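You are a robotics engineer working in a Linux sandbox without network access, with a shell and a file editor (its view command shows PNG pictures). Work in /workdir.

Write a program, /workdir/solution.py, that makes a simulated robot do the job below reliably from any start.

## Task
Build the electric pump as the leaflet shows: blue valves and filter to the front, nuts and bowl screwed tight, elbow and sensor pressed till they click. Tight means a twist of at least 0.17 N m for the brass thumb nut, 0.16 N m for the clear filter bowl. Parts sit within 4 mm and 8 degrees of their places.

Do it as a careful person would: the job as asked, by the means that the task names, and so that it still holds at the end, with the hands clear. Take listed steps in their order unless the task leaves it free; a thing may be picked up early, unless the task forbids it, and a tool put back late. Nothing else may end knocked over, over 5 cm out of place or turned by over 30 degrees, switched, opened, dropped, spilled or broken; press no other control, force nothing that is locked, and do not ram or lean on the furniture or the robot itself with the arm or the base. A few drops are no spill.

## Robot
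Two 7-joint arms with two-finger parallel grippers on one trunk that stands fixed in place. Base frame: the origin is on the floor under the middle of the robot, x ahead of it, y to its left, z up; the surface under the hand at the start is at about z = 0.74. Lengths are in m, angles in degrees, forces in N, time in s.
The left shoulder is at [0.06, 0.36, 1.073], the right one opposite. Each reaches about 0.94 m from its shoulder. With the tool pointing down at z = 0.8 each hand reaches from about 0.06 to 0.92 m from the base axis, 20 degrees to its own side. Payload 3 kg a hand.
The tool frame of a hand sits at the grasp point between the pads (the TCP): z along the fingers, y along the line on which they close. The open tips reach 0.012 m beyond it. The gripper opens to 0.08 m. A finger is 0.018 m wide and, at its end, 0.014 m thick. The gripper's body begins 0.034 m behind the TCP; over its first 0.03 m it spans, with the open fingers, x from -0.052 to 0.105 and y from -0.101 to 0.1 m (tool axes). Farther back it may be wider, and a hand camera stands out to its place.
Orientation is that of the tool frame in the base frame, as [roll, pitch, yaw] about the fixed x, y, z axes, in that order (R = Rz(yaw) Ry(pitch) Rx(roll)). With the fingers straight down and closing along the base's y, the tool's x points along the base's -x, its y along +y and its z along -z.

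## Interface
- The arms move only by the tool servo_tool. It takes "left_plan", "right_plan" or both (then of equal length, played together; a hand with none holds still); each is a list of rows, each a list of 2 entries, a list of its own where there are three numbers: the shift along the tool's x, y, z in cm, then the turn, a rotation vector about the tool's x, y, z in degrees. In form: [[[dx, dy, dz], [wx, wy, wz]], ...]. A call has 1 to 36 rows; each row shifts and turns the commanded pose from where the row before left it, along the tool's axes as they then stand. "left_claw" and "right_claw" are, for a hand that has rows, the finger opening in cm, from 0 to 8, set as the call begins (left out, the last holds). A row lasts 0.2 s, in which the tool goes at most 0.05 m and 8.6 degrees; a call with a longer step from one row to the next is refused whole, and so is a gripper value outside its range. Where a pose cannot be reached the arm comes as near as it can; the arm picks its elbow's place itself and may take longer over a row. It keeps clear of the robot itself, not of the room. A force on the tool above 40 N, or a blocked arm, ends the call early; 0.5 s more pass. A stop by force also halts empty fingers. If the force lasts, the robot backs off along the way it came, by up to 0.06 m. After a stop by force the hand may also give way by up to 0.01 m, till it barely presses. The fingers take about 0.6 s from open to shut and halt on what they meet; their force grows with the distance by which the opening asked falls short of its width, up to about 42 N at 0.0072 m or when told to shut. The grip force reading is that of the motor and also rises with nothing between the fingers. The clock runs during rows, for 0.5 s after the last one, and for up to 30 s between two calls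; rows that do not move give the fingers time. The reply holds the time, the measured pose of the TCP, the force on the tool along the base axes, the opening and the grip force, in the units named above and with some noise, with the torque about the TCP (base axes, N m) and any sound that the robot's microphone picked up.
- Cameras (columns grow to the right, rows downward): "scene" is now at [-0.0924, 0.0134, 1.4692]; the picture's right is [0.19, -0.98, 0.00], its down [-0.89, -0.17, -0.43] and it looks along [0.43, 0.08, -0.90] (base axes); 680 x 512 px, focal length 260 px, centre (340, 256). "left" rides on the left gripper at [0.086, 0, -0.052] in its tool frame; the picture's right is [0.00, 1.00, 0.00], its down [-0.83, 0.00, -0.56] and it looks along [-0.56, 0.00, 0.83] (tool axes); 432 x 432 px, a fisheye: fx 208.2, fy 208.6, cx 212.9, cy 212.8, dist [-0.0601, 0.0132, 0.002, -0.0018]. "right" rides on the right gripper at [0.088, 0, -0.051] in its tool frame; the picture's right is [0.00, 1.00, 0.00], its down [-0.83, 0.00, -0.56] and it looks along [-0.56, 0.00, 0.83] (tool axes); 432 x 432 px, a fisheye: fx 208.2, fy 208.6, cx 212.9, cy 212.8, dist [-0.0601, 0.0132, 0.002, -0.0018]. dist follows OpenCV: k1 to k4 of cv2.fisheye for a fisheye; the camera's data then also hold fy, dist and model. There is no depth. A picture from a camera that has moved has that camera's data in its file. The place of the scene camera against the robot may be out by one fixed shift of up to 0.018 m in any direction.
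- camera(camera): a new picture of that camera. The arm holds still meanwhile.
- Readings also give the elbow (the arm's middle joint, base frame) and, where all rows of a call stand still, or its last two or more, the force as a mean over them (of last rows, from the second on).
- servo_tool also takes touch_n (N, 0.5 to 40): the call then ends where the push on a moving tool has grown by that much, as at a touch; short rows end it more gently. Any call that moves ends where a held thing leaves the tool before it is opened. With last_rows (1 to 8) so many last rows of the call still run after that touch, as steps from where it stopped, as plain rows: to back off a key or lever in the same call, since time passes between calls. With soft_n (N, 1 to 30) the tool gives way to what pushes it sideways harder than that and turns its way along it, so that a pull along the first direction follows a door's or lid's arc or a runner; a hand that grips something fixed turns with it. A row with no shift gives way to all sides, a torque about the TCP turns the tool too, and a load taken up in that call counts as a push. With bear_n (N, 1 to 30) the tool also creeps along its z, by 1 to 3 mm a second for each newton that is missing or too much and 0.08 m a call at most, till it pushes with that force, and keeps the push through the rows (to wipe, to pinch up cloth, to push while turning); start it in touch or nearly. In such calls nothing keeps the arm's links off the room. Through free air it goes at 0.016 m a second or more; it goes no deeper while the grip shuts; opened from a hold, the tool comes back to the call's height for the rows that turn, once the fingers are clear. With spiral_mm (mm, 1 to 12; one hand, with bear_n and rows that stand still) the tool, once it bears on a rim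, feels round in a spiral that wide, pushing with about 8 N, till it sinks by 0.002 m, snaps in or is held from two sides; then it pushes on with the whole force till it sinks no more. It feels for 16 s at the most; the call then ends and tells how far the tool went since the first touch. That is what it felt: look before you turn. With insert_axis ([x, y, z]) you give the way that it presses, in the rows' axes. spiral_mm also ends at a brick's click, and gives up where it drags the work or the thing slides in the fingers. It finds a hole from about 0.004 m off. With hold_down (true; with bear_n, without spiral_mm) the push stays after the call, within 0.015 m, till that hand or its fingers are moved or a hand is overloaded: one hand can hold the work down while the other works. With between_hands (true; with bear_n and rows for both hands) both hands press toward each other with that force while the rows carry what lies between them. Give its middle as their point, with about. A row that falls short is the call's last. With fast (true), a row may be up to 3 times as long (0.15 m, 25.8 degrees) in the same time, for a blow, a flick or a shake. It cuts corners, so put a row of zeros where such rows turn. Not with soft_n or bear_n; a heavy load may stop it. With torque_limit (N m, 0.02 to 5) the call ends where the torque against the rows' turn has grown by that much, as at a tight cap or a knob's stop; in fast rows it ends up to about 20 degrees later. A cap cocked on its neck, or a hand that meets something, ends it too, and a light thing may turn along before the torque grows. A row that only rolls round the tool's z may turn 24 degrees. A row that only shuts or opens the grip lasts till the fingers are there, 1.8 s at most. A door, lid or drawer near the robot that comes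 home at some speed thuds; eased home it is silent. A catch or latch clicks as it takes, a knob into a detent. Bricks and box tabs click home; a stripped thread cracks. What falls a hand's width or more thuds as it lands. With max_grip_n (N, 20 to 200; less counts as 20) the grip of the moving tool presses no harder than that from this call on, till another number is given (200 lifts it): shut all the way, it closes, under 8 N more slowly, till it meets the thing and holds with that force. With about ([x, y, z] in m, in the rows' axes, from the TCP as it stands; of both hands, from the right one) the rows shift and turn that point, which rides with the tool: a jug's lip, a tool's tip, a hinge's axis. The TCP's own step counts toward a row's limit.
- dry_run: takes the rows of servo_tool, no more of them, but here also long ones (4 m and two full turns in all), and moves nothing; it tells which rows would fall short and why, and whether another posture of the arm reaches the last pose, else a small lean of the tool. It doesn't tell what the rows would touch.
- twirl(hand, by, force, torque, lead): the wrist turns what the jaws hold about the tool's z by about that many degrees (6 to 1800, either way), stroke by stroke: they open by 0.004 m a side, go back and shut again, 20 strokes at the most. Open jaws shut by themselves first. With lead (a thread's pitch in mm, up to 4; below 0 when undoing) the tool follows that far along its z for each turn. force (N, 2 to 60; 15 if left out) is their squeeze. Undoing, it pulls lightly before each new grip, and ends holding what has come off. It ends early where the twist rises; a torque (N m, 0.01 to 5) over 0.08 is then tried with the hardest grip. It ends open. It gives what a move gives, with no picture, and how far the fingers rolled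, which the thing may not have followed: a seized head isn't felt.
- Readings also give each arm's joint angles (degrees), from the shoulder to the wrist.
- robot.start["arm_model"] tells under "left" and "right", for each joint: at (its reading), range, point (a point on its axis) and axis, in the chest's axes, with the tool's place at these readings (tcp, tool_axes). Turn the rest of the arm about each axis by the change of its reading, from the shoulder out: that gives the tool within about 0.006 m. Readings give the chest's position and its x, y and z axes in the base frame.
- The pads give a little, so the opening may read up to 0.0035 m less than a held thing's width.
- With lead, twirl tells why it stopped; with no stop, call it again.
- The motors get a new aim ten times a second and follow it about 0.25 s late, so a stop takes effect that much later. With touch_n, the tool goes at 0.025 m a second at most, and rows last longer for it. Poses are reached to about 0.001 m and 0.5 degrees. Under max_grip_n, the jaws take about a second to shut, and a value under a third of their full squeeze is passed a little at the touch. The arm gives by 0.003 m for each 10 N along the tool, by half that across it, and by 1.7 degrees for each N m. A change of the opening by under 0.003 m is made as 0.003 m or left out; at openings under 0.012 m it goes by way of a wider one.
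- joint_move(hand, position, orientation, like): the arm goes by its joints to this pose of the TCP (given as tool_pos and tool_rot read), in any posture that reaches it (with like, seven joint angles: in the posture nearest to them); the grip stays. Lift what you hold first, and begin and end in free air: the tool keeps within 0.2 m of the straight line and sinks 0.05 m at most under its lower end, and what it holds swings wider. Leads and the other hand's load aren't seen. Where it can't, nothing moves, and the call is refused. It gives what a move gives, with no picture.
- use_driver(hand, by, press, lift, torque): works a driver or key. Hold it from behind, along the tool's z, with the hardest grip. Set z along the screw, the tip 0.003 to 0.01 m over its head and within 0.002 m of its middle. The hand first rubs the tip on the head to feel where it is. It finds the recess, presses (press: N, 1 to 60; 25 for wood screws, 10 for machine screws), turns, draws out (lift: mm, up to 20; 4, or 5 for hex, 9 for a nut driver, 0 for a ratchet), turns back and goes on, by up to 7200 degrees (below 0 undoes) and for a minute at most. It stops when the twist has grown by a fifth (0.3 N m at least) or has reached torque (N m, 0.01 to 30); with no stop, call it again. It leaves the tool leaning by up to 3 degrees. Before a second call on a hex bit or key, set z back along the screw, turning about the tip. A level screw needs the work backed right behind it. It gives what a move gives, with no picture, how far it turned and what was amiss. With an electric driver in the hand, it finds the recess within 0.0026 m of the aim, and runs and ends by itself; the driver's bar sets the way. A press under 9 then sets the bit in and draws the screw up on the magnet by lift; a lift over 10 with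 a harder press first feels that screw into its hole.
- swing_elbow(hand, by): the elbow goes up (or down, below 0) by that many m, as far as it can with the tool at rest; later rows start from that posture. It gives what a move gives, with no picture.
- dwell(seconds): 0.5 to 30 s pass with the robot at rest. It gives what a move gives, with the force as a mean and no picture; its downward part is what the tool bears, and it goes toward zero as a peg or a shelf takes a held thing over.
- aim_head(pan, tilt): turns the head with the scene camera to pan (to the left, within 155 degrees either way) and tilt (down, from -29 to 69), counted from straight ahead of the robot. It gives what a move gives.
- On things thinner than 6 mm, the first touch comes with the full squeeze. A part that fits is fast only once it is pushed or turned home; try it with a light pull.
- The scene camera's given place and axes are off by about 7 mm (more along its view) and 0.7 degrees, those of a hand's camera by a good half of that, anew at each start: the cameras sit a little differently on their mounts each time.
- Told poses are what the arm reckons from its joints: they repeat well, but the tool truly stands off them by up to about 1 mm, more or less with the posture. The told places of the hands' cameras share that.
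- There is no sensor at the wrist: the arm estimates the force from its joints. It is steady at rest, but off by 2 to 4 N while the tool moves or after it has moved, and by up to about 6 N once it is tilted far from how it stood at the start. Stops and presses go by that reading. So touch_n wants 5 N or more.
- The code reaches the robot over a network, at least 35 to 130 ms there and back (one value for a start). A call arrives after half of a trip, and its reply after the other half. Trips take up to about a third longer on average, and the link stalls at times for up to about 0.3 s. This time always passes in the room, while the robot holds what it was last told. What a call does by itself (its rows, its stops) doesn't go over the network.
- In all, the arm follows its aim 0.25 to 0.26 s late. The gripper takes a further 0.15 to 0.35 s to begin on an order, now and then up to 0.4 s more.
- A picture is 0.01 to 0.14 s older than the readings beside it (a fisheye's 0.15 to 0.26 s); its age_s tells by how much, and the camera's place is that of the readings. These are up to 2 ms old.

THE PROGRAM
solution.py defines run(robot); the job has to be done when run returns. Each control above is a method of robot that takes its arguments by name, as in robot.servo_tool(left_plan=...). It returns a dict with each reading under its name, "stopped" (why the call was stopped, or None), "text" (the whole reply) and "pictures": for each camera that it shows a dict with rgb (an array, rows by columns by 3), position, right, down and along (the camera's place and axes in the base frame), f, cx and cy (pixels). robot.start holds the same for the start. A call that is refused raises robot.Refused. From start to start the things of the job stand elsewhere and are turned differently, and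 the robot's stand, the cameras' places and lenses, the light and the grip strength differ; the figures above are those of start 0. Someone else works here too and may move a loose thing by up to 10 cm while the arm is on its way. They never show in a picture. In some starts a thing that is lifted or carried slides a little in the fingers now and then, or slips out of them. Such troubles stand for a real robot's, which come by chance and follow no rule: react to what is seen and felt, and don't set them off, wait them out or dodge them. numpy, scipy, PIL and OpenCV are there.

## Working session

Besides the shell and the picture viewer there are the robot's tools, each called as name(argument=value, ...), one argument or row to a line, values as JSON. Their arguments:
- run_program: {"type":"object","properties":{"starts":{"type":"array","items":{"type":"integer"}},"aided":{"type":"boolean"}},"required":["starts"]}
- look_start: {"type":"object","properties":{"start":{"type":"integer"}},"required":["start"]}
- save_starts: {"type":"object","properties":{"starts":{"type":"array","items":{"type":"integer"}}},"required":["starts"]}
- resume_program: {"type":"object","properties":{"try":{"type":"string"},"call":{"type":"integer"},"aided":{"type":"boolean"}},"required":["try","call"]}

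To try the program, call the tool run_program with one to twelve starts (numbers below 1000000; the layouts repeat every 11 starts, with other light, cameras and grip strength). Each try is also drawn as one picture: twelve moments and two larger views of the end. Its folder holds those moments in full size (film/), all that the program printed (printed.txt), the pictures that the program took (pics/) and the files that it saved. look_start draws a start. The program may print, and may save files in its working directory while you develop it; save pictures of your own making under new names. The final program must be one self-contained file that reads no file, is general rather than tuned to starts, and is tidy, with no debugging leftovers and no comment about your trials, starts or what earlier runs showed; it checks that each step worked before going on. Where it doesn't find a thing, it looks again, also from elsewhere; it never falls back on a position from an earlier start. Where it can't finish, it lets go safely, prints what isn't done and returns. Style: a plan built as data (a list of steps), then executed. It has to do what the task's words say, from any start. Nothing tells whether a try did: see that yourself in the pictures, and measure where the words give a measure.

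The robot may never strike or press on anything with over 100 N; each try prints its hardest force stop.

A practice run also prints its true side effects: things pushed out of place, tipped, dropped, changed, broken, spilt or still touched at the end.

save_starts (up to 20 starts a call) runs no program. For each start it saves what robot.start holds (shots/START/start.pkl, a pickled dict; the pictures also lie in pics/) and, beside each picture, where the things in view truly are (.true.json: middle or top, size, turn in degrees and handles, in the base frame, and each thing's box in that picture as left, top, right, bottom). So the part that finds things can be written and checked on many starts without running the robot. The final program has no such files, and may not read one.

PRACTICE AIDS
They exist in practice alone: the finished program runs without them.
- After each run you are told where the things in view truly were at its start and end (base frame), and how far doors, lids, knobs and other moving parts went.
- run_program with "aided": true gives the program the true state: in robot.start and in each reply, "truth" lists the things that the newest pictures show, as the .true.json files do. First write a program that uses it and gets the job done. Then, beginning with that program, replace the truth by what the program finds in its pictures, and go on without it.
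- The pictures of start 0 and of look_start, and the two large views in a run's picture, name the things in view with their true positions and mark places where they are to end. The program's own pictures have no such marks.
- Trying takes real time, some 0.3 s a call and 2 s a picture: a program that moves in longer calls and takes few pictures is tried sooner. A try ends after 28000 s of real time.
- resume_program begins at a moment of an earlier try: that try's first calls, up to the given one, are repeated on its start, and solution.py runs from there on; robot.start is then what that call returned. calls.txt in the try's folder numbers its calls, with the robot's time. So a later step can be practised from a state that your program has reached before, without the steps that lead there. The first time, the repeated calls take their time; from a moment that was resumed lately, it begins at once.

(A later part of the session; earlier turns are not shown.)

```bash
cd /workdir && cat src/c_vision.py src/c_vision2.py
```

```text
# ---------------------------------------------------------------- pictures

TONE_STEPS = 30000
COLOUR_LOW, COLOUR_STEP, COLOUR_CELLS = np.array([2.0, -1.2, -1.8]), np.array([0.2, 0.025, 0.025]), (19, 110, 110)


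@functools.cache
def paint_table():
    """For each paint and each colour, how far the colour speaks for the paint, from -1 to 1."""
    colours = (COLOUR_LOW + COLOUR_STEP * np.indices(COLOUR_CELLS).reshape(3, -1).T).astype(np.float32)
    densities = np.zeros((len(PAINTS), len(colours)), np.float32)
    for paint, mean, spread, (a, b, c) in COLOURS:
        root = np.linalg.cholesky(np.outer(spread, spread) * [[1, a, b], [a, 1, c], [b, c, 1]])
        far = np.square((colours - mean) @ np.linalg.inv(root).T).sum(1)
        rows = sum(row[0] == paint for row in COLOURS)
        densities[PAINTS.index(paint)] += 0.075 / rows / root.diagonal().prod() * (1 + far / 4) ** -3.5
    shares = np.array([BACKGROUND.get(paint, 0.015) for paint in PAINTS], np.float32)
    return np.clip(np.log(densities / (shares @ densities + 0.002)) / 3, -1, 1).astype(np.float16)


@dataclass
class Eye:
    """What has been learnt about a camera: its offset from the told place and its colour cast."""
    fix: np.ndarray = field(default_factory=lambda: np.eye(4))
    cast: np.ndarray = field(default_factory=lambda: np.zeros(3))


class Picture:
    """One picture, with its lens, the place of its camera and, if it rides on one, the hand."""

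    def __init__(self, data, eye, tool=None, opening=0):
        self.rgb, self.eye, self.tool, self.opening = np.asarray(data["rgb"]), eye, tool, opening
        self.focal = np.float32([data["f"], data.get("fy", data["f"])])
        self.middle = np.float32([data["cx"], data["cy"]])
        self.dist = np.float32([1, *data["dist"]])[::-1] if data.get("model") == "fisheye" else None
        self.told = shift(np.array(data["position"]) * 1000)
        self.told[:3, :3] = Rotation.from_matrix(np.array([data["right"], data["down"], data["along"]]).T).as_matrix()
        self.tones = cv2.GaussianBlur((np.sqrt(self.rgb / 255) * TONE_STEPS).astype(np.uint16), (0, 0), 0.6)

    @property
    def camera(self):
        return self.told @ self.eye.fix

    def pixels(self, q):
        """Where points given in the camera's frame appear."""
        if self.dist is None:
            return q[..., :2] / np.maximum(q[..., 2:], 1e-6) * self.focal + self.middle
        r = np.hypot(q[..., 0], q[..., 1]) + 1e-9
        t = np.minimum(np.arctan2(r, q[..., 2]), 1.4)
        return q[..., :2] * (t * np.polyval(self.dist, t * t) / r)[..., None] * self.focal + self.middle

    def project(self, points):
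        return self.pixels(apply(inverse(self.camera), points))

    def rays(self, uv):
        xy = (np.asarray(uv, float) - self.middle) / self.focal
        if self.dist is None:
            return unit(np.concatenate([xy, np.ones_like(xy[..., :1])], -1)) @ self.camera[:3, :3].T
        d = t = np.linalg.norm(xy, axis=-1, keepdims=True) + 1e-9
        for _ in range(6):
            t = d / np.polyval(self.dist, np.minimum(t * t, 2))
        return np.concatenate([xy * np.sin(t) / d, np.cos(t)], -1) @ self.camera[:3, :3].T

    def on_level(self, uv, z):
        ray, eye = self.rays(uv), self.camera[:3, 3]
        return eye + ray * (z - eye[2]) / np.minimum(ray[..., 2:], -1e-3)

    def inside(self, uv):
        size = np.array(self.rgb.shape[1::-1])
        if self.dist is not None:
            return np.linalg.norm(uv - size / 2, axis=-1) < size[0] / 2 - 10
        return ((uv > 3) & (uv < size - 4)).all(-1)

    def free(self, q, screens=()):
        """Which points, given in the camera's frame, lie in the picture and are not hidden."""
        clear = self.inside(self.pixels(q))
        if screens is not None:
            own = [] if self.tool is None else [(hand_screen(round(self.opening)), self.tool)]
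            for shape, pose in own + list(screens):
                back = inverse(pose) @ self.camera
                clear &= ~shape.hides(apply(back, q), back[:3, 3])
        return clear

    def outline(self, shape, pose, screens=(), few=False):
        """The edges seen of a shape that has this pose in the camera's frame: points, pixels, normals."""
        edges = shape.edges_seen(inverse(pose)[:3, 3], few)
        edges = edges[self.free(apply(pose, edges[:, :3]), screens)]
        uv = self.pixels(apply(pose, edges[:, :3]))
        along = unit(self.pixels(apply(pose, edges[:, :3] + 0.1 * edges[:, 3:6])) - uv)
        return edges[:, :3], uv, along[:, ::-1] * (-1, 1)

    def nearest_edges(self, uv, normals, reach):
        """For each pixel the offset to the best edge along its normal, and how clear that edge is."""
        steps = np.arange(-reach - 1, reach + 1.01, 0.5)
        profile = 0
        for side in (-1, 0, 1):
            at = (uv + side * normals[:, ::-1] * (-1, 1))[:, None] + steps[:, None] * normals[:, None]
            profile = profile + cv2.remap(self.tones, at.astype(np.float32), None, cv2.INTER_CUBIC) / (3 * TONE_STEPS)
        slope = np.linalg.norm(profile[:, 2:] - profile[:, :-2], axis=2)
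        before, here, after = slope[:, :-2], slope[:, 1:-1], slope[:, 2:]
        peak = (here >= before) & (here >= after)
        merit = peak * np.minimum(here, 0.08) * np.exp(-0.5 * (steps[2:-2] / (0.8 * reach)) ** 2)
        best = np.arange(len(uv)), merit.argmax(1)
        a, b, c = before[best], here[best], after[best]
        weight = peak[best] * np.clip((b - 0.008) / 0.03, 0, 1)
        offset = steps[2:-2][best[1]] + 0.25 * (a - c) / np.minimum(a - 2 * b + c, -1e-6)
        return np.where(weight > 0, offset, 0), weight

    def sharpness(self, shape, pose, screens):
        """The share of the shape's edges that lie right on edges of the picture."""
        _, uv, normals = self.outline(shape, inverse(self.camera) @ pose, screens)
        if len(uv) < 8:
            return 0
        offset, weight = self.nearest_edges(uv, normals, 2)
        return np.mean(weight * np.exp(-offset ** 2))

    def lines(self):
        """For eight directions, how clearly an edge faces that way at each pixel, from 0 to 255."""
        tones = cv2.GaussianBlur(self.tones.astype(np.float32) / TONE_STEPS, (0, 0), 0.6)
        gx, gy = (cv2.Sobel(tones, cv2.CV_32F, *d, scale=0.125) for d in ((1, 0), (0, 1)))
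        xx, xy, yy = (gx * gx).sum(2), (gx * gy).sum(2), (gy * gy).sum(2)
        total = xx + yy + 1e-9
        strength = 255 * total / (total + 0.012 ** 2)
        shares = ((xx * np.cos(a) ** 2 + xy * np.sin(2 * a) + yy * np.sin(a) ** 2) / total
                  for a in np.arange(8, dtype=np.float32) * np.pi / 8)
        return np.array([(strength * np.square(share * share)).astype(np.uint8) for share in shares])

    def colours(self):
        """Lightness, redness and blueness of each pixel.  A red at its limit counts as somewhat more."""
        c = cv2.GaussianBlur(self.rgb.astype(np.float32), (0, 0), 0.6)
        c[..., 0] += 4 * np.maximum(c[..., 0] - 245, 0) * (c[..., 1] < 200)
        c = np.log(c + 6)
        return np.stack([c.mean(2), c[..., 0] - c[..., 1], c[..., 2] - c[..., 1]], 2)

    def colour_cells(self):
        cells = np.rint((self.colours() - self.eye.cast - COLOUR_LOW) / COLOUR_STEP).astype(int)
        return np.ravel_multi_index(np.moveaxis(cells, 2, 0), COLOUR_CELLS, mode="clip").astype(np.int32)

    def index(self, uv):
        height, width = self.rgb.shape[:2]
        uv = (uv + 0.5).astype(int)
        return np.clip(uv[..., 1], 0, height - 1), np.clip(uv[..., 0], 0, width - 1)

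    def line_match(self, uv, normals):
        layers = np.rint(np.arctan2(normals[:, 1], normals[:, 0]) / (np.pi / 8)).astype(int) % 8
        return self.lines[(layers, *self.index(uv))] / 255

    def paint_match(self, uv, paints):
        return paint_table()[paints, self.colour_cells[self.index(uv)]].astype(np.float32)

    def match(self, shape, pose, offsets, screens):
        """How well the picture shows the shape at the pose moved by each offset, and how much that counts."""
        local = inverse(self.camera) @ pose
        eye = inverse(local)[:3, 3]
        pixel = np.linalg.norm(eye - shape.centre) / self.focal[0]
        moves = (offsets @ self.camera[:3, :3])[:, None].astype(np.float32)

        def shown(points):
            return self.pixels(apply(local, points).astype(np.float32) + moves)

        skin, paints, facing = shape.skin_seen(eye)
        halo = shape.halo(eye, 1.5 + 1.5 * pixel)
        free = self.free(apply(local, np.vstack([skin, halo])), screens)
        halo, weights = halo[free[len(skin):]][:50], facing * free[:len(skin)]
        edges, _, normals = self.outline(shape, local, screens, few=True)
        if min(len(edges), len(halo)) < 4 or weights.sum() < 0.25 * facing.sum():
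            return np.zeros(len(offsets)), 0
        use = np.flatnonzero(weights)[:90]
        inside = self.paint_match(shown(skin[use]), paints[use]) @ weights[use] / weights[use].sum()
        outside = np.maximum(self.paint_match(shown(halo), np.bincount(paints).argmax()), 0).mean(1)
        lines = self.line_match(shown(edges[:110]), normals[:110]).mean(1)
        return 0.7 * lines + 0.4 * inside - 0.3 * outside, weights.sum() / facing.sum() / pixel


def fit_edges(sightings, spread, reaches):
    """Finds the parameters that lay model edges on picture edges.

    sightings(x) lists (picture, shape, pose in the camera's frame, screens); spread holds
    how far each parameter is expected to go from zero.
    """
    spread = np.maximum(np.asarray(spread, float), 1e-4)
    x, free = np.zeros(len(spread)), np.flatnonzero(spread > 1e-3)
    for reach in reaches:
        now = sightings(x)
        moved = [sightings(x + 0.02 * np.eye(len(x))[i]) for i in free]
        errors, weights, slopes = [], [], []
        for k, (picture, shape, pose, screens) in enumerate(now):
            points, uv, normals = picture.outline(shape, pose, screens)
            if len(points) < 5:
                continue
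            offset, weight = picture.nearest_edges(uv, normals, reach)
            errors.append(offset)
            weights.append(weight)
            slopes.append(np.array([((picture.pixels(apply(m[k][2], points)) - uv) * normals).sum(1) / 0.02
                                    for m in moved]).T)
        if not errors:
            break
        errors, weights, slopes = np.concatenate(errors), np.concatenate(weights), np.vstack(slopes)
        step, prior = np.zeros(len(free)), spread[free] ** -2.0
        for _ in range(8):
            left = errors - slopes @ step
            w = 0.5 * weights / (1 + (left / (0.3 * reach)) ** 2)
            normal = slopes.T @ (slopes * w[:, None]) + np.diag(prior)
            step = np.linalg.solve(normal, slopes.T @ (w * errors) - prior * x[free])
        x[free] += step
    return x


def refine(pictures, shape, pose, spread, reaches=(3, 2, 1.5), screens=(), axes=np.eye(3)):
    """The pose after fitting it to the pictures; spread tells how far it may shift along the axes and turn about them."""
    pivot = apply(pose, shape.centre)
    backs = [inverse(p.camera) for p in pictures]

    def moved(x):
        return nudge(pose, np.r_[axes @ x[:3], axes @ x[3:]], pivot)

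    def sightings(x):
        return [(p, shape, back @ moved(x), screens) for p, back in zip(pictures, backs)]

    return moved(fit_edges(sightings, spread, reaches))


def find_pads(pictures):
    """Corrects the place of a hand's camera by the finger pads, which are in all its pictures."""
    eye = pictures[0].eye
    offsets = np.array(list(itertools.product(range(-10, 11), repeat=3)), float)
    mount, merit = inverse(pictures[0].tool) @ pictures[0].told, 0
    for p in pictures:
        points, _, normals = p.outline(finger_pads(p.opening), inverse(mount), None)
        merit = merit + p.line_match(p.pixels(apply(inverse(mount), points[::4] - offsets[:, None])), normals[::4]).mean(1)
    rough = shift(offsets[merit.argmax()]) @ mount

    def sightings(x):
        return [(p, finger_pads(p.opening), inverse(nudge(rough, x, np.zeros(3))), None) for p in pictures]

    x = fit_edges(sightings, [3, 3, 3, 0.4, 0.4, 0.4], (2, 1.5, 1.5))
    eye.fix = inverse(mount) @ nudge(rough, x, np.zeros(3))


def calibrate(pictures, pump, mat):
    """Fits the cameras' places, the stand and the mat to all the pictures together."""
    eyes = list({id(p.eye): p.eye for p in pictures}.values())
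    mounts = [next(inverse(p.tool) @ p.camera for p in pictures if p.eye is eye) for eye in eyes]

    def unpack(x):
        fixes = [inverse(m) @ nudge(m, x[7 + 6 * k:13 + 6 * k], np.zeros(3)) for k, m in enumerate(mounts)]
        return (nudge(pump, np.r_[x[:3], 0, 0, x[3]], pump[:3, 3]),
                nudge(mat, np.r_[x[4:6], x[2], 0, 0, x[6]], mat[:3, 3]), dict(zip(map(id, eyes), fixes)))

    def sightings(x):
        pump_now, mat_now, fixes = unpack(x)
        seen = []
        for p in pictures:
            back = inverse(p.camera @ fixes[id(p.eye)])
            seen += [(p, finger_pads(p.opening), back @ p.tool, None), (p, STAND, back @ pump_now, ()),
                     (p, MAT, back @ mat_now, [(STAND, pump)])]
        return seen

    x = fit_edges(sightings, [5, 5, 5, 2, 5, 5, 2] + [1, 1, 1, 0.5, 0.5, 0.5] * len(eyes), (4, 3, 2, 1.5, 1.5))
    pump, mat, fixes = unpack(x)
    for eye in eyes:
        eye.fix = eye.fix @ fixes[id(eye)]
    return pump, mat


# ---------------------------------------------------------------- finding things

# Scores of a match between a shape and the pictures.
PLAIN, FAIR, FAINT, POOR, HOPELESS = 0.8, 0.45, 0.38, 0.33, 0.15
CELL, TILT_COST = 3, 0.01
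# A part rests at a tilt as slight as this only where an edge props it up.
PROPPED = 30


@dataclass(eq=False)
class Part:
    """A part as it was seen.  The score tells that it is there, the merit which of two poses is the right one."""
    kind: Kind
    pose: np.ndarray
    score: float = 1
    sharpness: float = 0
    views: list = field(default_factory=list)
    misses: int = 0

    @property
    def merit(self):
        return self.score + 0.65 * self.sharpness

    @property
    def centre(self):
        return apply(self.pose, self.kind.shape.centre)

    @property
    def thing(self):
        return self.kind.shape, self.pose


def better(a, b):
    return b if a is None or b.merit > a.merit else a


def square(reach, step):
    """Level offsets on a grid."""
    line = np.arange(-int(reach / step), int(reach / step) + 1) * step
    return np.stack(np.meshgrid(line, line, [0.0]), -1).reshape(-1, 3)


def scan(pictures, shape, pose, offsets=np.zeros((1, 3)), screens=()):
    """The best score of a shape over some shifts of a pose, and the pose that has it."""
    scores, weights = zip(*[p.match(shape, pose, offsets, screens) for p in pictures])
    scores = np.dot(weights, scores) / (sum(weights) + 1e-6)
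    return scores.max(), shift(offsets[scores.argmax()]) @ pose


def locate(pictures, shape, pose, reach, yaws, screens=()):
    """The score and pose of a large thing that stands within reach of the pose."""
    turned = [nudge(pose, np.r_[0, 0, 0, 0, 0, yaw], pose[:3, 3]) for yaw in yaws]
    rough = sorted((scan(pictures, shape, p, square(reach, 5), screens) for p in turned), key=lambda r: -r[0])
    fitted = [refine(pictures, shape, p, [8, 8, 0, 0, 0, 3], (6, 4, 3, 2), screens) for _, p in rough[:3]]
    return max((scan(pictures, shape, p, screens=screens) for p in fitted), key=lambda r: r[0])


def find_mat(picture):
    """The rough pose of the nearest green mat in a picture of the whole bench, or None."""
    cells = np.stack(np.meshgrid(np.arange(150, 1150, 5), np.arange(-700, 700, 5), [TABLE_HEIGHT]), -1)[:, :, 0]
    uv = picture.project(cells)
    lightness, redness, _ = np.moveaxis(picture.colours()[picture.index(uv)], 2, 0)
    seen = picture.inside(uv) & (lightness > np.median(lightness) - 0.3)
    green = np.uint8(seen & (redness < np.percentile(redness[seen], 3) + 0.06))
    green = cv2.morphologyEx(cv2.morphologyEx(green, cv2.MORPH_OPEN, np.ones((3, 3))), cv2.MORPH_CLOSE, np.ones((9, 9)))
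    count, labels = cv2.connectedComponents(green)
    boxes = [cv2.minAreaRect(np.float32(cells[labels == k][:, :2])) for k in range(1, count)]
    boxes = [box for box in boxes if np.abs(np.sort(box[1]) - MAT_SIZE).max() < 55]
    if not boxes:
        return None
    centre, _, angle = min(boxes, key=lambda box: np.hypot(*box[0]))
    return shift(*centre, TABLE_HEIGHT) @ turn(Z, (angle + 45) % 90 - 135)


def learn_cast(pictures, mat):
    """Takes a camera's colour cast from how it shows the mat."""
    points, seen = apply(mat, square(100, 8) + Z * MAT_HEIGHT), []
    for p in pictures:
        free = p.free(apply(inverse(p.camera), points))
        seen.append(p.colours()[p.index(p.project(points[free]))])
    seen = np.vstack(seen)
    if len(seen) > 100:
        pictures[0].eye.cast = np.median(seen, axis=0) - next(row[1] for row in COLOURS if row[0] == "mat")


def best_views(pictures, point, screens, count):
    seeing = [p for p in pictures if p.free(apply(inverse(p.camera), [point]), screens)[0]]
    return sorted(seeing, key=lambda p: np.linalg.norm(p.camera[:3, 3] - point))[:count]


@functools.cache
def resting_poses(kind, tilt, roll):
    """Poses of a part that rests so on the level z = 0, with its middle over the origin."""
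    flat = tilt % 180 == 0
    yaws = [0] if flat and not kind.turns else range(0, 360 // (kind.turns if flat else 1), 12 if kind.turns else 30)
    poses = [turn(Z, yaw) @ turn(X, tilt) @ turn(Z, roll) @ shift(-kind.shape.centre) for yaw in yaws]
    return [shift(0, 0, -apply(pose, kind.shape.corners)[:, 2].min()) @ pose for pose in poses]


def settle(views, kind, pose, screens):
    """The part fitted to the views: at the height and tilt of the pose, unless it clearly lies otherwise."""
    best = None
    for spread, handicap in (([3, 3, 0, 0, 0, 8], 0), ([2, 2, 3, 0, 0, 5], 0.1), ([2, 2, 3, 10, 10, 5], 0.11)):
        pose = refine(views, kind.shape, pose, spread, (2.5, 1.5) if best else (4, 2.5, 1.5), screens)
        score = scan(views, kind.shape, pose, screens=screens)[0]
        sharpness = np.mean([p.sharpness(kind.shape, pose, screens) for p in views])
        best = better(best, Part(kind, pose, score - handicap, sharpness))
    return best


def identify(views, kind, place, levels, screens):
    """The pose near the place that explains the views best as a part of this kind."""
    step = max(1.2 * np.linalg.norm(views[0].camera[:3, 3] - place) / views[0].focal[0], 0.05 * kind.shape.radius)
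    reach = 3 + 0.36 * kind.shape.radius
    offsets, best = square(reach, max(step, reach / 6)), None
    for rests in (kind.rests[:1], [rest for rest in kind.rests[1:] if len(levels) > 1 or not 0 < rest[0] <= PROPPED]):
        rough = []
        for level, rest in itertools.product(levels, rests):
            scans = [scan(views[:4], kind.shape, shift(*place[:2], level) @ pose, offsets, screens) for pose in resting_poses(kind, *rest)]
            handicap = 0.03 * min(kind.rests.index(rest), 2)
            rough += [(score, handicap, pose) for score, pose in sorted(scans, key=lambda r: -r[0])[:3 if len(rests) == 1 else 2]]
        for score, handicap, pose in sorted(rough, key=lambda r: r[1] - r[0])[:5]:
            if best is None or score > best.score - 0.12:
                part = settle(views, kind, pose, screens)
                best = better(best, replace(part, score=part.score - handicap))
        if best.score > PLAIN or best.score < HOPELESS:
            break
    return best


def see_held(picture, kind, held):
    """The pose of a part in the tool's frame: as it was taken, unless it has clearly slid down or swung between the pads."""
    shape, tool = kind.shape, picture.tool
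    across = unit(np.cross(tool[:3, 1], Z))
    axes = np.c_[across, tool[:3, 1], np.cross(across, tool[:3, 1])]
    slides, guesses = np.arange(-2, 13.0), []
    for tilt in range(-24, 25, 4):
        pose = tool @ shift(0, 0, PAD_MIDDLE) @ turn(Y, tilt) @ shift(0, 0, -PAD_MIDDLE) @ held
        scores = picture.match(shape, pose, np.outer(-slides, axes[:, 2]), ())[0] - TILT_COST * abs(tilt) - 0.004 * np.abs(slides)
        guesses.append((scores.max(), shift(-slides[scores.argmax()] * axes[:, 2]) @ pose))
    best = taken = Part(kind, tool @ held, max(0.25, scan([picture], shape, tool @ held)[0] + 0.04))
    for pose in [taken.pose] + [pose for _, pose in sorted(guesses, key=lambda g: -g[0])[:2]]:
        pose = refine([picture], shape, pose, [0.5, 0.3, 1.2, 0.2, 0.6, 0.1], (3, 2, 1.5), (), axes)
        best = better(best, Part(kind, pose, scan([picture], shape, pose)[0] - TILT_COST * swerve(pose, taken.pose)))
    return held if distance(best.pose, taken.pose) < 3 and swerve(best.pose, taken.pose) < 5 else inverse(tool) @ best.pose


def likely_places(pictures, kinds, cells, usable, screens):
    """For each kind, the cells round which the pictures show most of its paints, with their merits."""
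    sights, places = {}, {}
    for height in (9, 20):
        points, sights[height] = cells[usable] + Z * height, []
        for p in pictures:
            q = apply(inverse(p.camera), points)
            far = np.linalg.norm(q, axis=1)
            near = np.flatnonzero(far < 480)
            near = near[p.free(q[near], screens)]
            sights[height].append((p, near, p.pixels(q[near]), (300 / far[near]) ** 3))
    for kind in kinds:
        total, weight = np.zeros(usable.sum()), np.full(usable.sum(), 0.1)
        for p, near, uv, share in sights[9 if kind.shape.high[2] < 17 else 20]:
            total[near] += share * np.max([p.paint_match(uv, PAINTS.index(paint)) for paint in kind.paints], axis=0)
            weight[near] += share
        merit = np.zeros(usable.shape, np.float32)
        merit[usable] = np.maximum(total / weight + 0.2, 0)
        size = np.mean((kind.shape.high - kind.shape.low)[:2]) / 2 / CELL
        merit = cv2.GaussianBlur(merit, (0, 0), 0.65 * size) - 0.7 * cv2.GaussianBlur(merit, (0, 0), 1.5 * size)
        peaks = usable & (merit > 0.02) & (merit == cv2.dilate(merit, np.ones((2 * int(size) + 1,) * 2)))
        places[kind] = sorted(zip(merit[peaks], cells[peaks]), key=lambda peak: -peak[0])
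    return places


def overlap(a, b):
    """Whether two parts would lie in one another."""
    if np.linalg.norm(a.centre - b.centre) > a.kind.shape.radius + b.kind.shape.radius:
        return False
    cores = [p.kind.shape.centre + 0.6 * (p.kind.shape.skin[:, :3] - p.kind.shape.centre) for p in (a, b)]
    return any(q.kind.shape.meets(apply(inverse(q.pose) @ p.pose, core)) for p, q, core in zip((a, b), (b, a), cores))
```

```bash
cd /workdir && cat src/d_room.py src/e_arm.py src/f_grasp.py
```

```text
# ---------------------------------------------------------------- room for the hands

def loft(step, *sections):
    """Points on the skin of a body that runs through rectangles (z, x0, x1, y0, y1)."""
    def through(a, b):
        return np.linspace(a, b, int(np.ceil((b - a) / step)) + 1)

    sections, points = np.array(sections, float), []
    levels = through(sections[0, 0], sections[-1, 0])
    for z in levels:
        x0, x1, y0, y1 = (np.interp(z, sections[:, 0], column) for column in sections.T[1:])
        points += [(x, y, z) for x in through(x0, x1) for y in through(y0, y1)
                   if z in levels[[0, -1]] or x in (x0, x1) or y in (y0, y1)]
    return np.array(points)


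def tube(radius, a, b):
    """Points on the skin of a cylinder between two points."""
    way = np.subtract(b, a)
    skin = cylinder(radius, 0, np.linalg.norm(way), None, step=10, lines="bt")
    return apply(shift(a) @ swing(Z, way), np.vstack([skin.skin[:, :3], skin.edges[:, :3]]))


FINGER_TIP, PAD_MIDDLE, PAD_HALF, WIDEST = 12.2, 3, 8.5, 80
FINGER = loft(3, (-34, -10.5, 10.5, 6, 25), (-21, -10, 10, 4, 24.5), (-5, -9, 9, 0, 14.3), (FINGER_TIP, -9, 9, 0, 14))
PALM = np.vstack([loft(5, (-105, -23, 23, -104, 104), (-72, -21, 21, -104, 104), (-61, -19, 19, -102, 102),
                       (-38, -18, 18, -101, 101), (-34, -16, 16, -100, 100)),
                  loft(5, (-105, -32, 32, -65, 65), (-80, -30, 30, -45, 45), (-72, -25, 25, -45, 45)),
                  loft(8, (-142, -24, 24, 40, 95), (-105, -24, 24, 40, 95)),
                  loft(5, (-88, -53, -22, -17.5, 17.5), (-44.5, -53, -22, -17.5, 17.5)),
                  loft(5, (-105, 32, 109, -15, 15), (-80, 32, 109, -15, 15), (-73, 58, 108, -15, 15),
                       (-59, 76, 107, -15, 15), (-50, 88, 104, -15, 15))])
WRIST = np.vstack([tube(46, (88, 0, -82), (88, 0, 106)), tube(50, (0, -48, 0), (0, 124, 0))])
SLEEVE = np.vstack([tube(40, (0, 84, 0), (-220, 50, 0)), tube(56, (-150, 0, 0), (-400, 0, 0))])


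def fingers(opening):
    return np.vstack([(FINGER + (0, opening / 2, 0)) * (1, side, 1) for side in (1, -1)])


def hand(*openings):
    return np.vstack([PALM] + [fingers(min(opening, WIDEST)) for opening in openings])


def outposts(opening):
    """A few outer points of the hand, for a quick first test."""
    tips = [(x, side * (opening / 2 + y), z) for x in (-9, 9) for y in (0, 14) for z in (-6, FINGER_TIP) for side in (1, -1)]
    palm = [(x, y, z) for x, z in ((-16, -34), (16, -34), (-19, -61), (19, -61)) for y in range(-100, 101, 40)]
    return np.array(tips + palm + [(x, y, z) for x, z in ((-53, -44.5), (-42, -44.5), (106, -50)) for y in (-17, 17)], float)


# The table's front edge, the walls and the place of the other kit, in the pump's frame.
TABLE_FRONT, BACK_WALL = -195, 252
FURNITURE = Shape(block(1400, 40, -STAND_HEIGHT, 900, None, (0, BACK_WALL + 20), step=500),
                  block(40, 600, -STAND_HEIGHT, 900, None, (-615, 0), step=500),
                  block(200, 600, -STAND_HEIGHT, 30, None, (660, 100), step=500))


class Terrain:
    """A height map of the bench.  What is clear of it stays clear on the way straight up."""

    CORNER, SIZE = np.array([-620, -260]), np.array([1320, 540])
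    MARGINS = (1, 2, 3, 5, 8, 14)

    def __init__(self, pump, things):
        self.frame = shift(*-self.CORNER, pump[2, 3]) @ inverse(pump)
        self.table = pump[2, 3] - STAND_HEIGHT
        tops = []
        for shape, pose in [(FURNITURE, pump)] + things:
            for solid in shape.solids:
                corners = apply(self.frame @ pose, solid.corners)
                tops.append((corners[:, 2].max(), corners[:, :2]))
        heights = np.full(self.SIZE[::-1], self.table, np.float32)
        heights[:TABLE_FRONT - self.CORNER[1]] -= 30
        for top, outline in sorted(tops, key=lambda t: t[0]):
            cv2.fillConvexPoly(heights, cv2.convexHull(np.rint(outline * 16).astype(np.int32)), float(top), shift=4)
        self.maps = {0: heights}
        for margin in range(1, self.MARGINS[-1] + 1):
            heights = cv2.dilate(heights, cv2.getStructuringElement(cv2.MORPH_CROSS if margin % 2 else cv2.MORPH_RECT, (3, 3)))
            if margin in self.MARGINS:
                self.maps[margin] = heights

    def cell(self, points):
        cell = np.clip(points[..., :2] + 0.5, 0, self.SIZE - 1).astype(int)
        return cell[..., 1], cell[..., 0]

    def over(self, points, margin):
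        """How high points in the map's frame are above all that lies within the margin of them."""
        return points[..., 2] - self.maps[margin][self.cell(points)]

    def height(self, points, margin=0):
        """The height of the map at the points."""
        return self.maps[margin][self.cell(apply(self.frame, points))]

    def level_radius(self, points):
        """How far round the points the map stays at one height."""
        level = cv2.morphologyEx(self.maps[0], cv2.MORPH_GRADIENT, np.ones((3, 3))) < 1
        return cv2.distanceTransform(np.uint8(level), cv2.DIST_L2, 3)[self.cell(apply(self.frame, points))]

    def room(self, points, pose=np.eye(4)):
        """The widest margin that all the points keep."""
        points = apply(self.frame @ pose, points)
        for margin in self.MARGINS[::-1]:
            points = points[self.over(points, margin) < margin]
            if not len(points):
                return margin
        return 0

    def keeps(self, margin, points, pose=np.eye(4)):
        """Which of the points keep the margin."""
        return self.over(apply(self.frame @ pose, points), margin) >= margin

    def hits(self, points, pose):
        return self.over(apply(self.frame @ pose, points), 0).min() < -1

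    def may_fit(self, points, poses):
        poses = (self.frame @ poses).astype(np.float32)
        points = points.astype(np.float32) @ poses[:, :3, :3].transpose(0, 2, 1) + poses[:, None, :3, 3]
        return self.over(points, 1).min(1) >= 1


# ---------------------------------------------------------------- arms

UPPER_ARM, FOREARM, FOREARM_CRANK, WRIST_OFFSET, HAND_LENGTH = 326.6, 392.8, 12.1, 88, 207
ROW_SHIFT, ROW_TURN, ROWS_PER_CALL = 45, 8, 36
TRAVEL_HEIGHT, ARM_ROOM = 50, 5
STILL = [[0, 0, 0], [0, 0, 0]]


def row_between(a, b):
    step = inverse(a) @ b
    return [(step[:3, 3] / 10).tolist(), rotvec(step).tolist()]


Posture = collections.namedtuple("Posture", "slack wrist outward forearm elbow twist")


class Arm:
    """One arm: its readings, its reach and its moves."""

    def __init__(self, robot, name):
        self.robot, self.name, self.eye = robot, name, Eye()
        model = robot.start["arm_model"][name]
        self.shoulder = (np.array(model["point"][0]) + robot.start["chest position"]) * 1000
        sense = -np.sign(np.dot(model["axis"][6], model["tool_axes"][2]))
        self.twist_range = sorted(sense * np.array(model["range"][6]))
        self.latched, self.setbacks = False, []
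        self.read(robot.start)

    def read(self, reply):
        self.tool = shift(np.array(reply[self.name + "_tool_pos"]) * 1000)
        self.tool[:3, :3] = Rotation.from_euler("xyz", reply[self.name + "_tool_rot"], degrees=True).as_matrix()
        self.opening = reply[self.name + "_width"] * 1000
        self.elbow = np.array(reply[self.name + "_elbow"]) * 1000
        snap, pop = (str(reply.get("heard")).rfind(sound) for sound in ("snap", "pop"))
        self.latched = self.latched if snap == pop else snap > pop
        return reply

    def look(self):
        return Picture(self.robot.camera(camera=self.name)["pictures"][self.name], self.eye, self.tool, self.opening)

    def posture(self, tools):
        """How the arm stands for tool poses when its elbow is up, and the slack that is left to the joints."""
        x, z = tools[..., :3, 0], tools[..., :3, 2]
        flange = tools[..., :3, 3] - HAND_LENGTH * z
        forearm = unit(flange - self.shoulder)
        for _ in range(6):
            outward = unit(forearm - z * (forearm * z).sum(-1, keepdims=True))
            wrist = flange - WRIST_OFFSET * outward
            span = np.linalg.norm(wrist - self.shoulder, axis=-1, keepdims=True)
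            line = (wrist - self.shoulder) / span
            up = unit(Z - line * line[..., 2:])
            slope = np.arccos(np.clip((FOREARM ** 2 + span ** 2 - UPPER_ARM ** 2) / (2 * FOREARM * span), -1, 1))
            forearm = line * np.cos(slope + np.radians(FOREARM_CRANK)) - up * np.sin(slope + np.radians(FOREARM_CRANK))
        elbow = wrist - FOREARM * (line * np.cos(slope) - up * np.sin(slope))
        low, high = self.twist_range
        middle = (low + high) / 2
        twist = np.degrees(np.arctan2((np.cross(outward, x) * z).sum(-1), -(outward * x).sum(-1)))
        twist = (twist - middle + 180) % 360 - 180 + middle
        bend = angle_between(forearm, z)
        roll = angle_between(np.cross(forearm, z), np.cross(line, -up))
        slack = np.min([UPPER_ARM + FOREARM - 4 - span[..., 0], span[..., 0] - 260, bend - 10, 165 - bend,
                        120 - roll, twist - low - 6, high - 6 - twist], axis=0)
        return Posture(slack, wrist, outward, forearm, elbow, twist)

    def slack(self, tools):
        return self.posture(tools).slack

    def unease(self, tools, slack):
        """The cost of tool poses near the joints' limits, and of those like one with which something has gone wrong."""
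        alike = [(np.linalg.norm(tools[:, :3, 3] - p[:3, 3], axis=1) < 25) & ((tools[:, :3, :3] * p[:3, :3]).sum((1, 2)) > 2.7)
                 for p in self.setbacks]
        return np.where(slack > 0, 0.1 * np.maximum(0, 15 - slack) + 2 * np.sum(alike, axis=0), np.inf)

    def links(self, tool):
        """Points on the wrist and the forearm."""
        posture = self.posture(tool)
        hinge = np.cross(tool[:3, 2], posture.outward)
        return posture.wrist + np.vstack([points @ [axis, hinge, np.cross(axis, hinge)]
                                          for points, axis in ((WRIST, posture.outward), (SLEEVE, posture.forearm))])

    def between(self, a, b, step=ROW_SHIFT, angle=ROW_TURN):
        """The poses on the way from a to b.  A long way turns as the last joint allows."""
        leans = [swing(-Z, p[:3, 2]) for p in (a, b)]
        spins = [heading(-(inverse(lean) @ p)[:3, 0]) for lean, p in zip(leans, (a, b))]
        bearings = [heading(p[:3, 3] - self.shoulder) for p in (a, b)]
        short = swerve(a, b) < 20 and abs(bearings[1] - bearings[0]) < 20
        wanted = 0 if short else np.diff(self.posture(np.array([a, b])).twist + bearings)[0]
        spin = (spins[1] - spins[0] - wanted + 180) % 360 - 180 + wanted
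        first, last = rotvec(leans[0]), rotvec(leans[1])
        n = int(max(distance(a, b) / step, (abs(spin) + np.linalg.norm(last - first)) / angle)) + 1
        return [shift(a[:3, 3] + t * (b[:3, 3] - a[:3, 3])) @ turn(first + t * (last - first))
                @ turn(Z, spins[0] + t * spin) @ DOWN for t in np.arange(1, n + 1) / n]

    def servo(self, rows, opening=None, **options):
        options[self.name + "_plan"] = rows
        if opening is not None:
            options[self.name + "_claw"] = float(np.clip(opening, 0, 80)) / 10
        return self.read(self.robot.servo_tool(**options))

    def follow(self, poses, **options):
        """Moves through the poses; tells why it stopped, or None."""
        while poses:
            poses = self.between(self.tool, poses[0], ROW_SHIFT + 4, ROW_TURN + 0.5) + poses[1:]
            way, poses = [self.tool] + poses[:ROWS_PER_CALL], poses[ROWS_PER_CALL:]
            stopped = self.servo([row_between(a, b) for a, b in zip(way, way[1:])], **options)["stopped"]
            if stopped:
                return stopped
            if distance(self.tool, way[-1]) > 15 or swerve(self.tool, way[-1]) > 4:
                return "the arm fell short"
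        return None

    def move(self, goal, step=ROW_SHIFT, **options):
        return self.follow(self.between(self.tool, goal, step), **options)

    def above(self, pose, height):
        """The pose raised by the height, or by as much of it as is in reach."""
        poses = np.array([raised(pose, lift) for lift in np.linspace(0, height, 8)])
        slack = self.slack(poses)
        return poses[np.minimum.accumulate(slack) >= min(0, slack[0])][-1]

    def route(self, goal, terrain, points):
        """A way up, across and down to the goal that keeps the points (tool frame) clear; None if there is none."""
        def clear(poses, margin, points=points):
            return all(apply(p, points)[:, 2].min() > terrain.table + TRAVEL_HEIGHT and terrain.keeps(margin, points, p).all()
                       and terrain.keeps(max(margin, ARM_ROOM), self.links(p)).all() for p in poses)

        def exits(pose, margin):
            """Places straight above the pose, each with the next clear place from there, which lies nearer by a wall."""
            column = np.array([raised(pose, lift) for lift in range(0, 300, 15)])
            column = column[np.minimum.accumulate(self.slack(column)) > floor]
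            roomy = points[terrain.keeps(margin, points, column[-1])]
            for corner in column if len(roomy) else ():
                ahead = itertools.takewhile(lambda p: clear([p], margin, roomy), (shift(-x * X) @ corner for x in range(0, 60, 8)))
                yield from itertools.islice(((corner, p) for p in ahead if clear([p], margin)), 1)

        start = self.tool
        floor = min(0, self.slack(start), self.slack(goal)) - 2
        toward = unit(((start + goal)[:3, 3] / 2 - self.shoulder) * (1, 1, 0))
        for margin in (14, 8, 5, 2):
            ends = [list(exits(pose, margin)) for pose in (start, goal)]
            for detour, level in itertools.product((False, True), np.arange(780, 1150, 25)) if all(ends) else ():
                (up, first), (down, last) = (min(end, key=lambda pair: abs(pair[0][2, 3] - level)) for end in ends)
                stops = [first, last]
                if detour:
                    middle = self.between(first, last, 15)
                    spin = turn(Z, heading(-middle[len(middle) // 2][:3, 0]))
                    stops.insert(1, shift(*(self.shoulder + 540 * toward)[:2], level) @ spin @ DOWN)
                pairs = list(zip(stops, stops[1:]))
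                legs = [self.between(start, up, 25), *(self.between(a, b) for a, b in pairs), self.between(down, goal, 25)]
                if (self.slack(np.vstack(legs)).min() > floor and clear(np.vstack(legs[1:-1]), margin)
                        and all(clear(self.between(a, b, margin + 2, margin / 3), margin) for a, b in pairs)):
                    legs[1:1] = [self.between(up, first, 15)] * (distance(up, first) > 1)
                    legs[-1:-1] = [self.between(last, down, 15)] * (distance(last, down) > 1)
                    return [pose for leg in legs for pose in leg + leg[-1:] * (len(leg) > 1)]
        return None


# ---------------------------------------------------------------- choosing a grasp

@dataclass(frozen=True)
class Grips:
    """The ways to hold a kind of part: tool poses in the part's frame, widths and costs."""
    poses: np.ndarray
    widths: np.ndarray
    costs: np.ndarray


@functools.cache
def grips_of(kind):
    poses, widths, costs = [], [], []
    for hold in kind.holds:
        low, high = hold.z
        line = np.linspace(low, high, 25)
        spots = np.array([(x, 0, z) for z in line for x in np.linspace(-0.5, 0.5, 31 if hold.length else 1) * hold.length])
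        heights = np.linspace(low - 4, high + 5.5, min(14, int(high - low + 9.5) + 1))
        asides = (0, -10, 10, -22, 22, -36, 36) if hold.length > 50 else (0, -3, 3, -6, 6, -7.5, 7.5)
        closings = [c + half for c in hold.closing for half in (0, 180)] if hold.closing else [90]
        for closing in closings:
            frame = shift(*hold.at, 0) @ turn(Z, closing - 90)
            near = np.vstack([fingers(hold.width + 0.6), PALM[::5]])
            for height, aside, tilt in itertools.product(heights, asides, range(-180, 180, 10)):
                pad = shift(aside, 0, height) @ turn(Y, tilt) @ DOWN
                touched = spots[np.abs(apply(inverse(pad), spots)).max(1) < PAD_HALF]
                overlap = np.ptp(touched[:, 2]) if len(touched) else 0
                pose = frame @ pad @ shift(0, 0, -PAD_MIDDLE)
                if overlap >= min(4.5, 0.55 * (high - low)) and not kind.shape.meets(apply(pose, near)):
                    poses.append(pose)
                    widths.append(hold.width)
                    costs.append(hold.cost + 0.35 * max(0, min(high - low, 11) - overlap) + abs(aside) * (0.1 if hold.length > 50 else 0.27)
                                 + 0.05 * abs(height - (low + high) / 2) + 0.01 * abs(closing - closings[0]) % 1.8)
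    return Grips(np.array(poses), np.array(widths), np.array(costs))


def likenesses(kind, pose):
    """The poses that look the same as this one."""
    if kind.turns:
        spins = np.arange(kind.turns) * 360 / kind.turns
    else:
        spins = heading(pose[2, :2]) + np.arange(0, 360, 10)
    same = [pose @ turn(Z, spin) for spin in spins]
    if kind.two_faced:
        same += [p @ shift(kind.shape.centre) @ turn(X, 180) @ shift(-kind.shape.centre) for p in same]
    return np.array(same)


def nearest_likeness(kind, pose, other):
    """Of the poses that look like the first, the one that is turned least against the other."""
    same = likenesses(kind, pose)
    best = same[(same[:, :3, :3] * other[:3, :3]).sum((1, 2)).argmax()]
    return best if kind.turns else best @ turn(Z, heading((inverse(best) @ other)[:3, 0]))


STEEPEST = 90
TAKING_GAP, LEAVING_GAP, TWIRLING_GAP = 6, 4, 16
HOVER = 55


class Station:
    """What it costs an arm to have a part in its fingers at one place, for every grip.

    A quick estimate is made for all grips at once; the room for the whole hand is only
    measured for those that come into question.  Where the part is to be screwed on by the
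    length of a thread, the tool has to stand on its axis and needs room all round.
    """

    def __init__(self, arm, grips, poses, terrain, gap=TAKING_GAP, lift=HOVER, extra=0, thread=0):
        self.arm, self.grips, self.poses, self.terrain, self.gap, self.thread = arm, grips, poses, terrain, gap, thread
        self.known = {}
        self.costs = np.full((len(grips.costs), len(poses)), np.inf)
        downward = -grips.poses[:, :3, 2] @ poses[:, 2, :3].T
        slant = np.abs(grips.poses[:, :3, 1] @ poses[:, 2, :3].T)
        allowed = (downward >= np.cos(np.radians(3 if thread else STEEPEST + 1))) & (slant < 0.25)
        if thread:
            allowed &= np.linalg.norm(grips.poses[:, :2, 3], axis=1, keepdims=True) < 2.5
        for width in np.unique(grips.widths):
            for pairs in batches(np.argwhere(allowed & (grips.widths == width)[:, None])):
                tools = poses[pairs[:, 1]] @ grips.poses[pairs[:, 0]]
                keep = terrain.may_fit(outposts(width + gap), tools)
                (g, p), tools = pairs[keep].T, tools[keep]
                slack = np.min([arm.slack(raised(tools, up)) for up in (0, lift / 2, lift)], axis=0)
                lean = np.degrees(np.arccos(np.minimum(downward[g, p], 1)))
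                self.costs[g, p] = lean / 30 + (lean / 35) ** 2 + 10 * slant[g, p] + arm.unease(tools, slack)
        self.costs += extra

    def best(self, grip):
        """The cost and the part's pose for the best use of a grip."""
        if grip not in self.known:
            best = np.inf, None
            width = self.grips.widths[grip]
            points = hand(width, width + self.gap)
            if self.thread:
                sweep = [apply(shift(0, 0, self.thread) @ turn(Z, spin), fingers(width + TWIRLING_GAP)) for spin in range(0, 180, 20)]
                points = np.vstack([points, *sweep])
            for p in np.argsort(self.costs[grip]):
                if self.costs[grip, p] >= best[0]:
                    break
                tool = self.poses[p] @ self.grips.poses[grip]
                room = min(self.terrain.room(points, tool), self.terrain.room(PALM, tool) - 1)
                arm_room = self.terrain.room(self.arm.links(tool)) if room > 0 else 0
                if arm_room >= ARM_ROOM:
                    cost = self.costs[grip, p] + 2.5 / room + 4 / self.terrain.room(PALM, tool) + 28 / arm_room - 2
                    best = min(best, (cost, self.poses[p]), key=lambda b: b[0])
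            self.known[grip] = best
        return self.known[grip]


@dataclass
class Transfer:
    """One arm takes a part that has the pose start and lets go of it at the pose end, which may be the seat of a step."""
    cost: float
    arm: Arm
    grip: np.ndarray
    width: float
    start: np.ndarray
    end: np.ndarray
    step: object = None


def link(sources, targets, limit=np.inf, step=None):
    """The best transfer under the limit between the stations, which are listed arm by arm, or None."""
    grips, best = sources[0].grips, None
    bounds = np.array([grips.costs + a.costs.min(1) + b.costs.min(1) + 1 for a, b in zip(sources, targets)])
    for side, grip in zip(*np.unravel_index(np.argsort(bounds, axis=None), bounds.shape)):
        source, target = sources[side], targets[side]
        if bounds[side, grip] >= limit:
            break
        taking, start = source.best(grip)
        if grips.costs[grip] + taking + target.costs[grip].min() < limit:
            leaving, end = target.best(grip)
            cost = grips.costs[grip] + taking + leaving
            if cost < limit:
                limit, best = cost, Transfer(cost, source.arm, grips.poses[grip], grips.widths[grip], start, end, step)
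    return best


@dataclass
class Slide:
    """One arm sets a fingertip on a part and draws it along the way."""
    cost: float
    arm: Arm
    tool: np.ndarray
    way: np.ndarray


def fingertip_on(points, angles):
    """Poses of the open hand, tilted, slanted and spun by the angles, whose lowest corner rests on the points."""
    tools = np.tile(np.eye(4), (len(points), 1, 1))
    tools[:, :3, :3] = Rotation.from_euler("yxz", angles, degrees=True).as_matrix() @ DOWN[:3, :3]
    corners = np.array([(x, y, FINGER_TIP) for x in (-8, 8) for y in (-53, 53)])
    lowest = corners[(tools[:, 2, :3] @ corners.T).argmin(1)]
    tools[:, :3, 3] = points - np.einsum("nij,nj->ni", tools[:, :3, :3], lowest)
    return tools


def touch_points(part, way):
    """The points on top of a part on which a fingertip may draw it, and the one at which it would be least apt to tip."""
    shape = part.kind.shape
    skin = apply(part.pose, shape.skin[:, :3])
    top = skin[skin[:, 2] > skin[:, 2].max() - 3]
    depth = np.min([s.gap(apply(inverse(part.pose), top - 4 * Z)) for s in shape.solids], axis=0)
    foot = np.ptp(skin[skin[:, 2] < skin[:, 2].min() + 1] @ unit(way)) / 2
    behind = np.clip(0.6 * np.ptp(skin[:, 2]) - 0.7 * foot, 0, 0.55 * foot)
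    return top[depth <= np.median(depth) + 0.1], part.centre - behind * unit(way)


def find_slide(arm, part, way, terrain):
    """The best slide along the way that a random search turns up, or None."""
    top, ideal = touch_points(part, way)
    random, points, found = np.random.default_rng(0), hand(WIDEST), []
    stops = [shift(way * t) for t in np.linspace(0, 1, 2 + int(np.linalg.norm(way) / 15))]
    tries = np.c_[random.uniform((-60, -45, 0), (60, 45, 360), (30000, 3)), top[random.integers(len(top), size=30000)]]
    for spread in (6, 4, 3, 2, 1, 0):
        tools = fingertip_on(tries[:, 3:], tries[:, :3])
        slack = np.min([arm.slack(move @ tools) for move in (stops[0], stops[-1], shift(0, 0, HOVER))], axis=0)
        costs = (np.hypot(*tries.T[:2]) / 12 + arm.unease(tools, slack)
                 + 5 * np.linalg.norm((tries[:, 3:] - ideal)[:, :2], axis=1) / part.kind.shape.radius)
        order = np.argsort(costs)[:np.isfinite(costs).sum()]
        for move in (stops[0], stops[-1]):
            order = order[terrain.may_fit(outposts(WIDEST), move @ tools[order])]
        for i in np.r_[order[:60], random.permutation(order[60:])[:240]]:
            bodies = [(apply(move @ tools[i], points), arm.links(move @ tools[i])) for move in stops]
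            crowding = sum((~terrain.keeps(3, a)).sum() + (~terrain.keeps(ARM_ROOM, b)).sum() for a, b in bodies)
            room = 3 if crowding else min(min(terrain.room(a) + 2, terrain.room(b)) for a, b in bodies)
            found.append((costs[i] + 60 / room + 3 * np.sqrt(crowding), crowding, tries[i], tools[i]))
        found = sorted(found, key=lambda f: f[0])[:20]
        if not found:
            return None
        tries = np.repeat([f[2] for f in found], 60, axis=0) + random.normal(0, spread, (60 * len(found), 6))
        tries[:, 3:] = top[np.linalg.norm(tries[:, None, 3:] - top, axis=2).argmin(1)]
    return next((Slide(cost, arm, tool, way) for cost, crowding, _, tool in found if not crowding), None)
```

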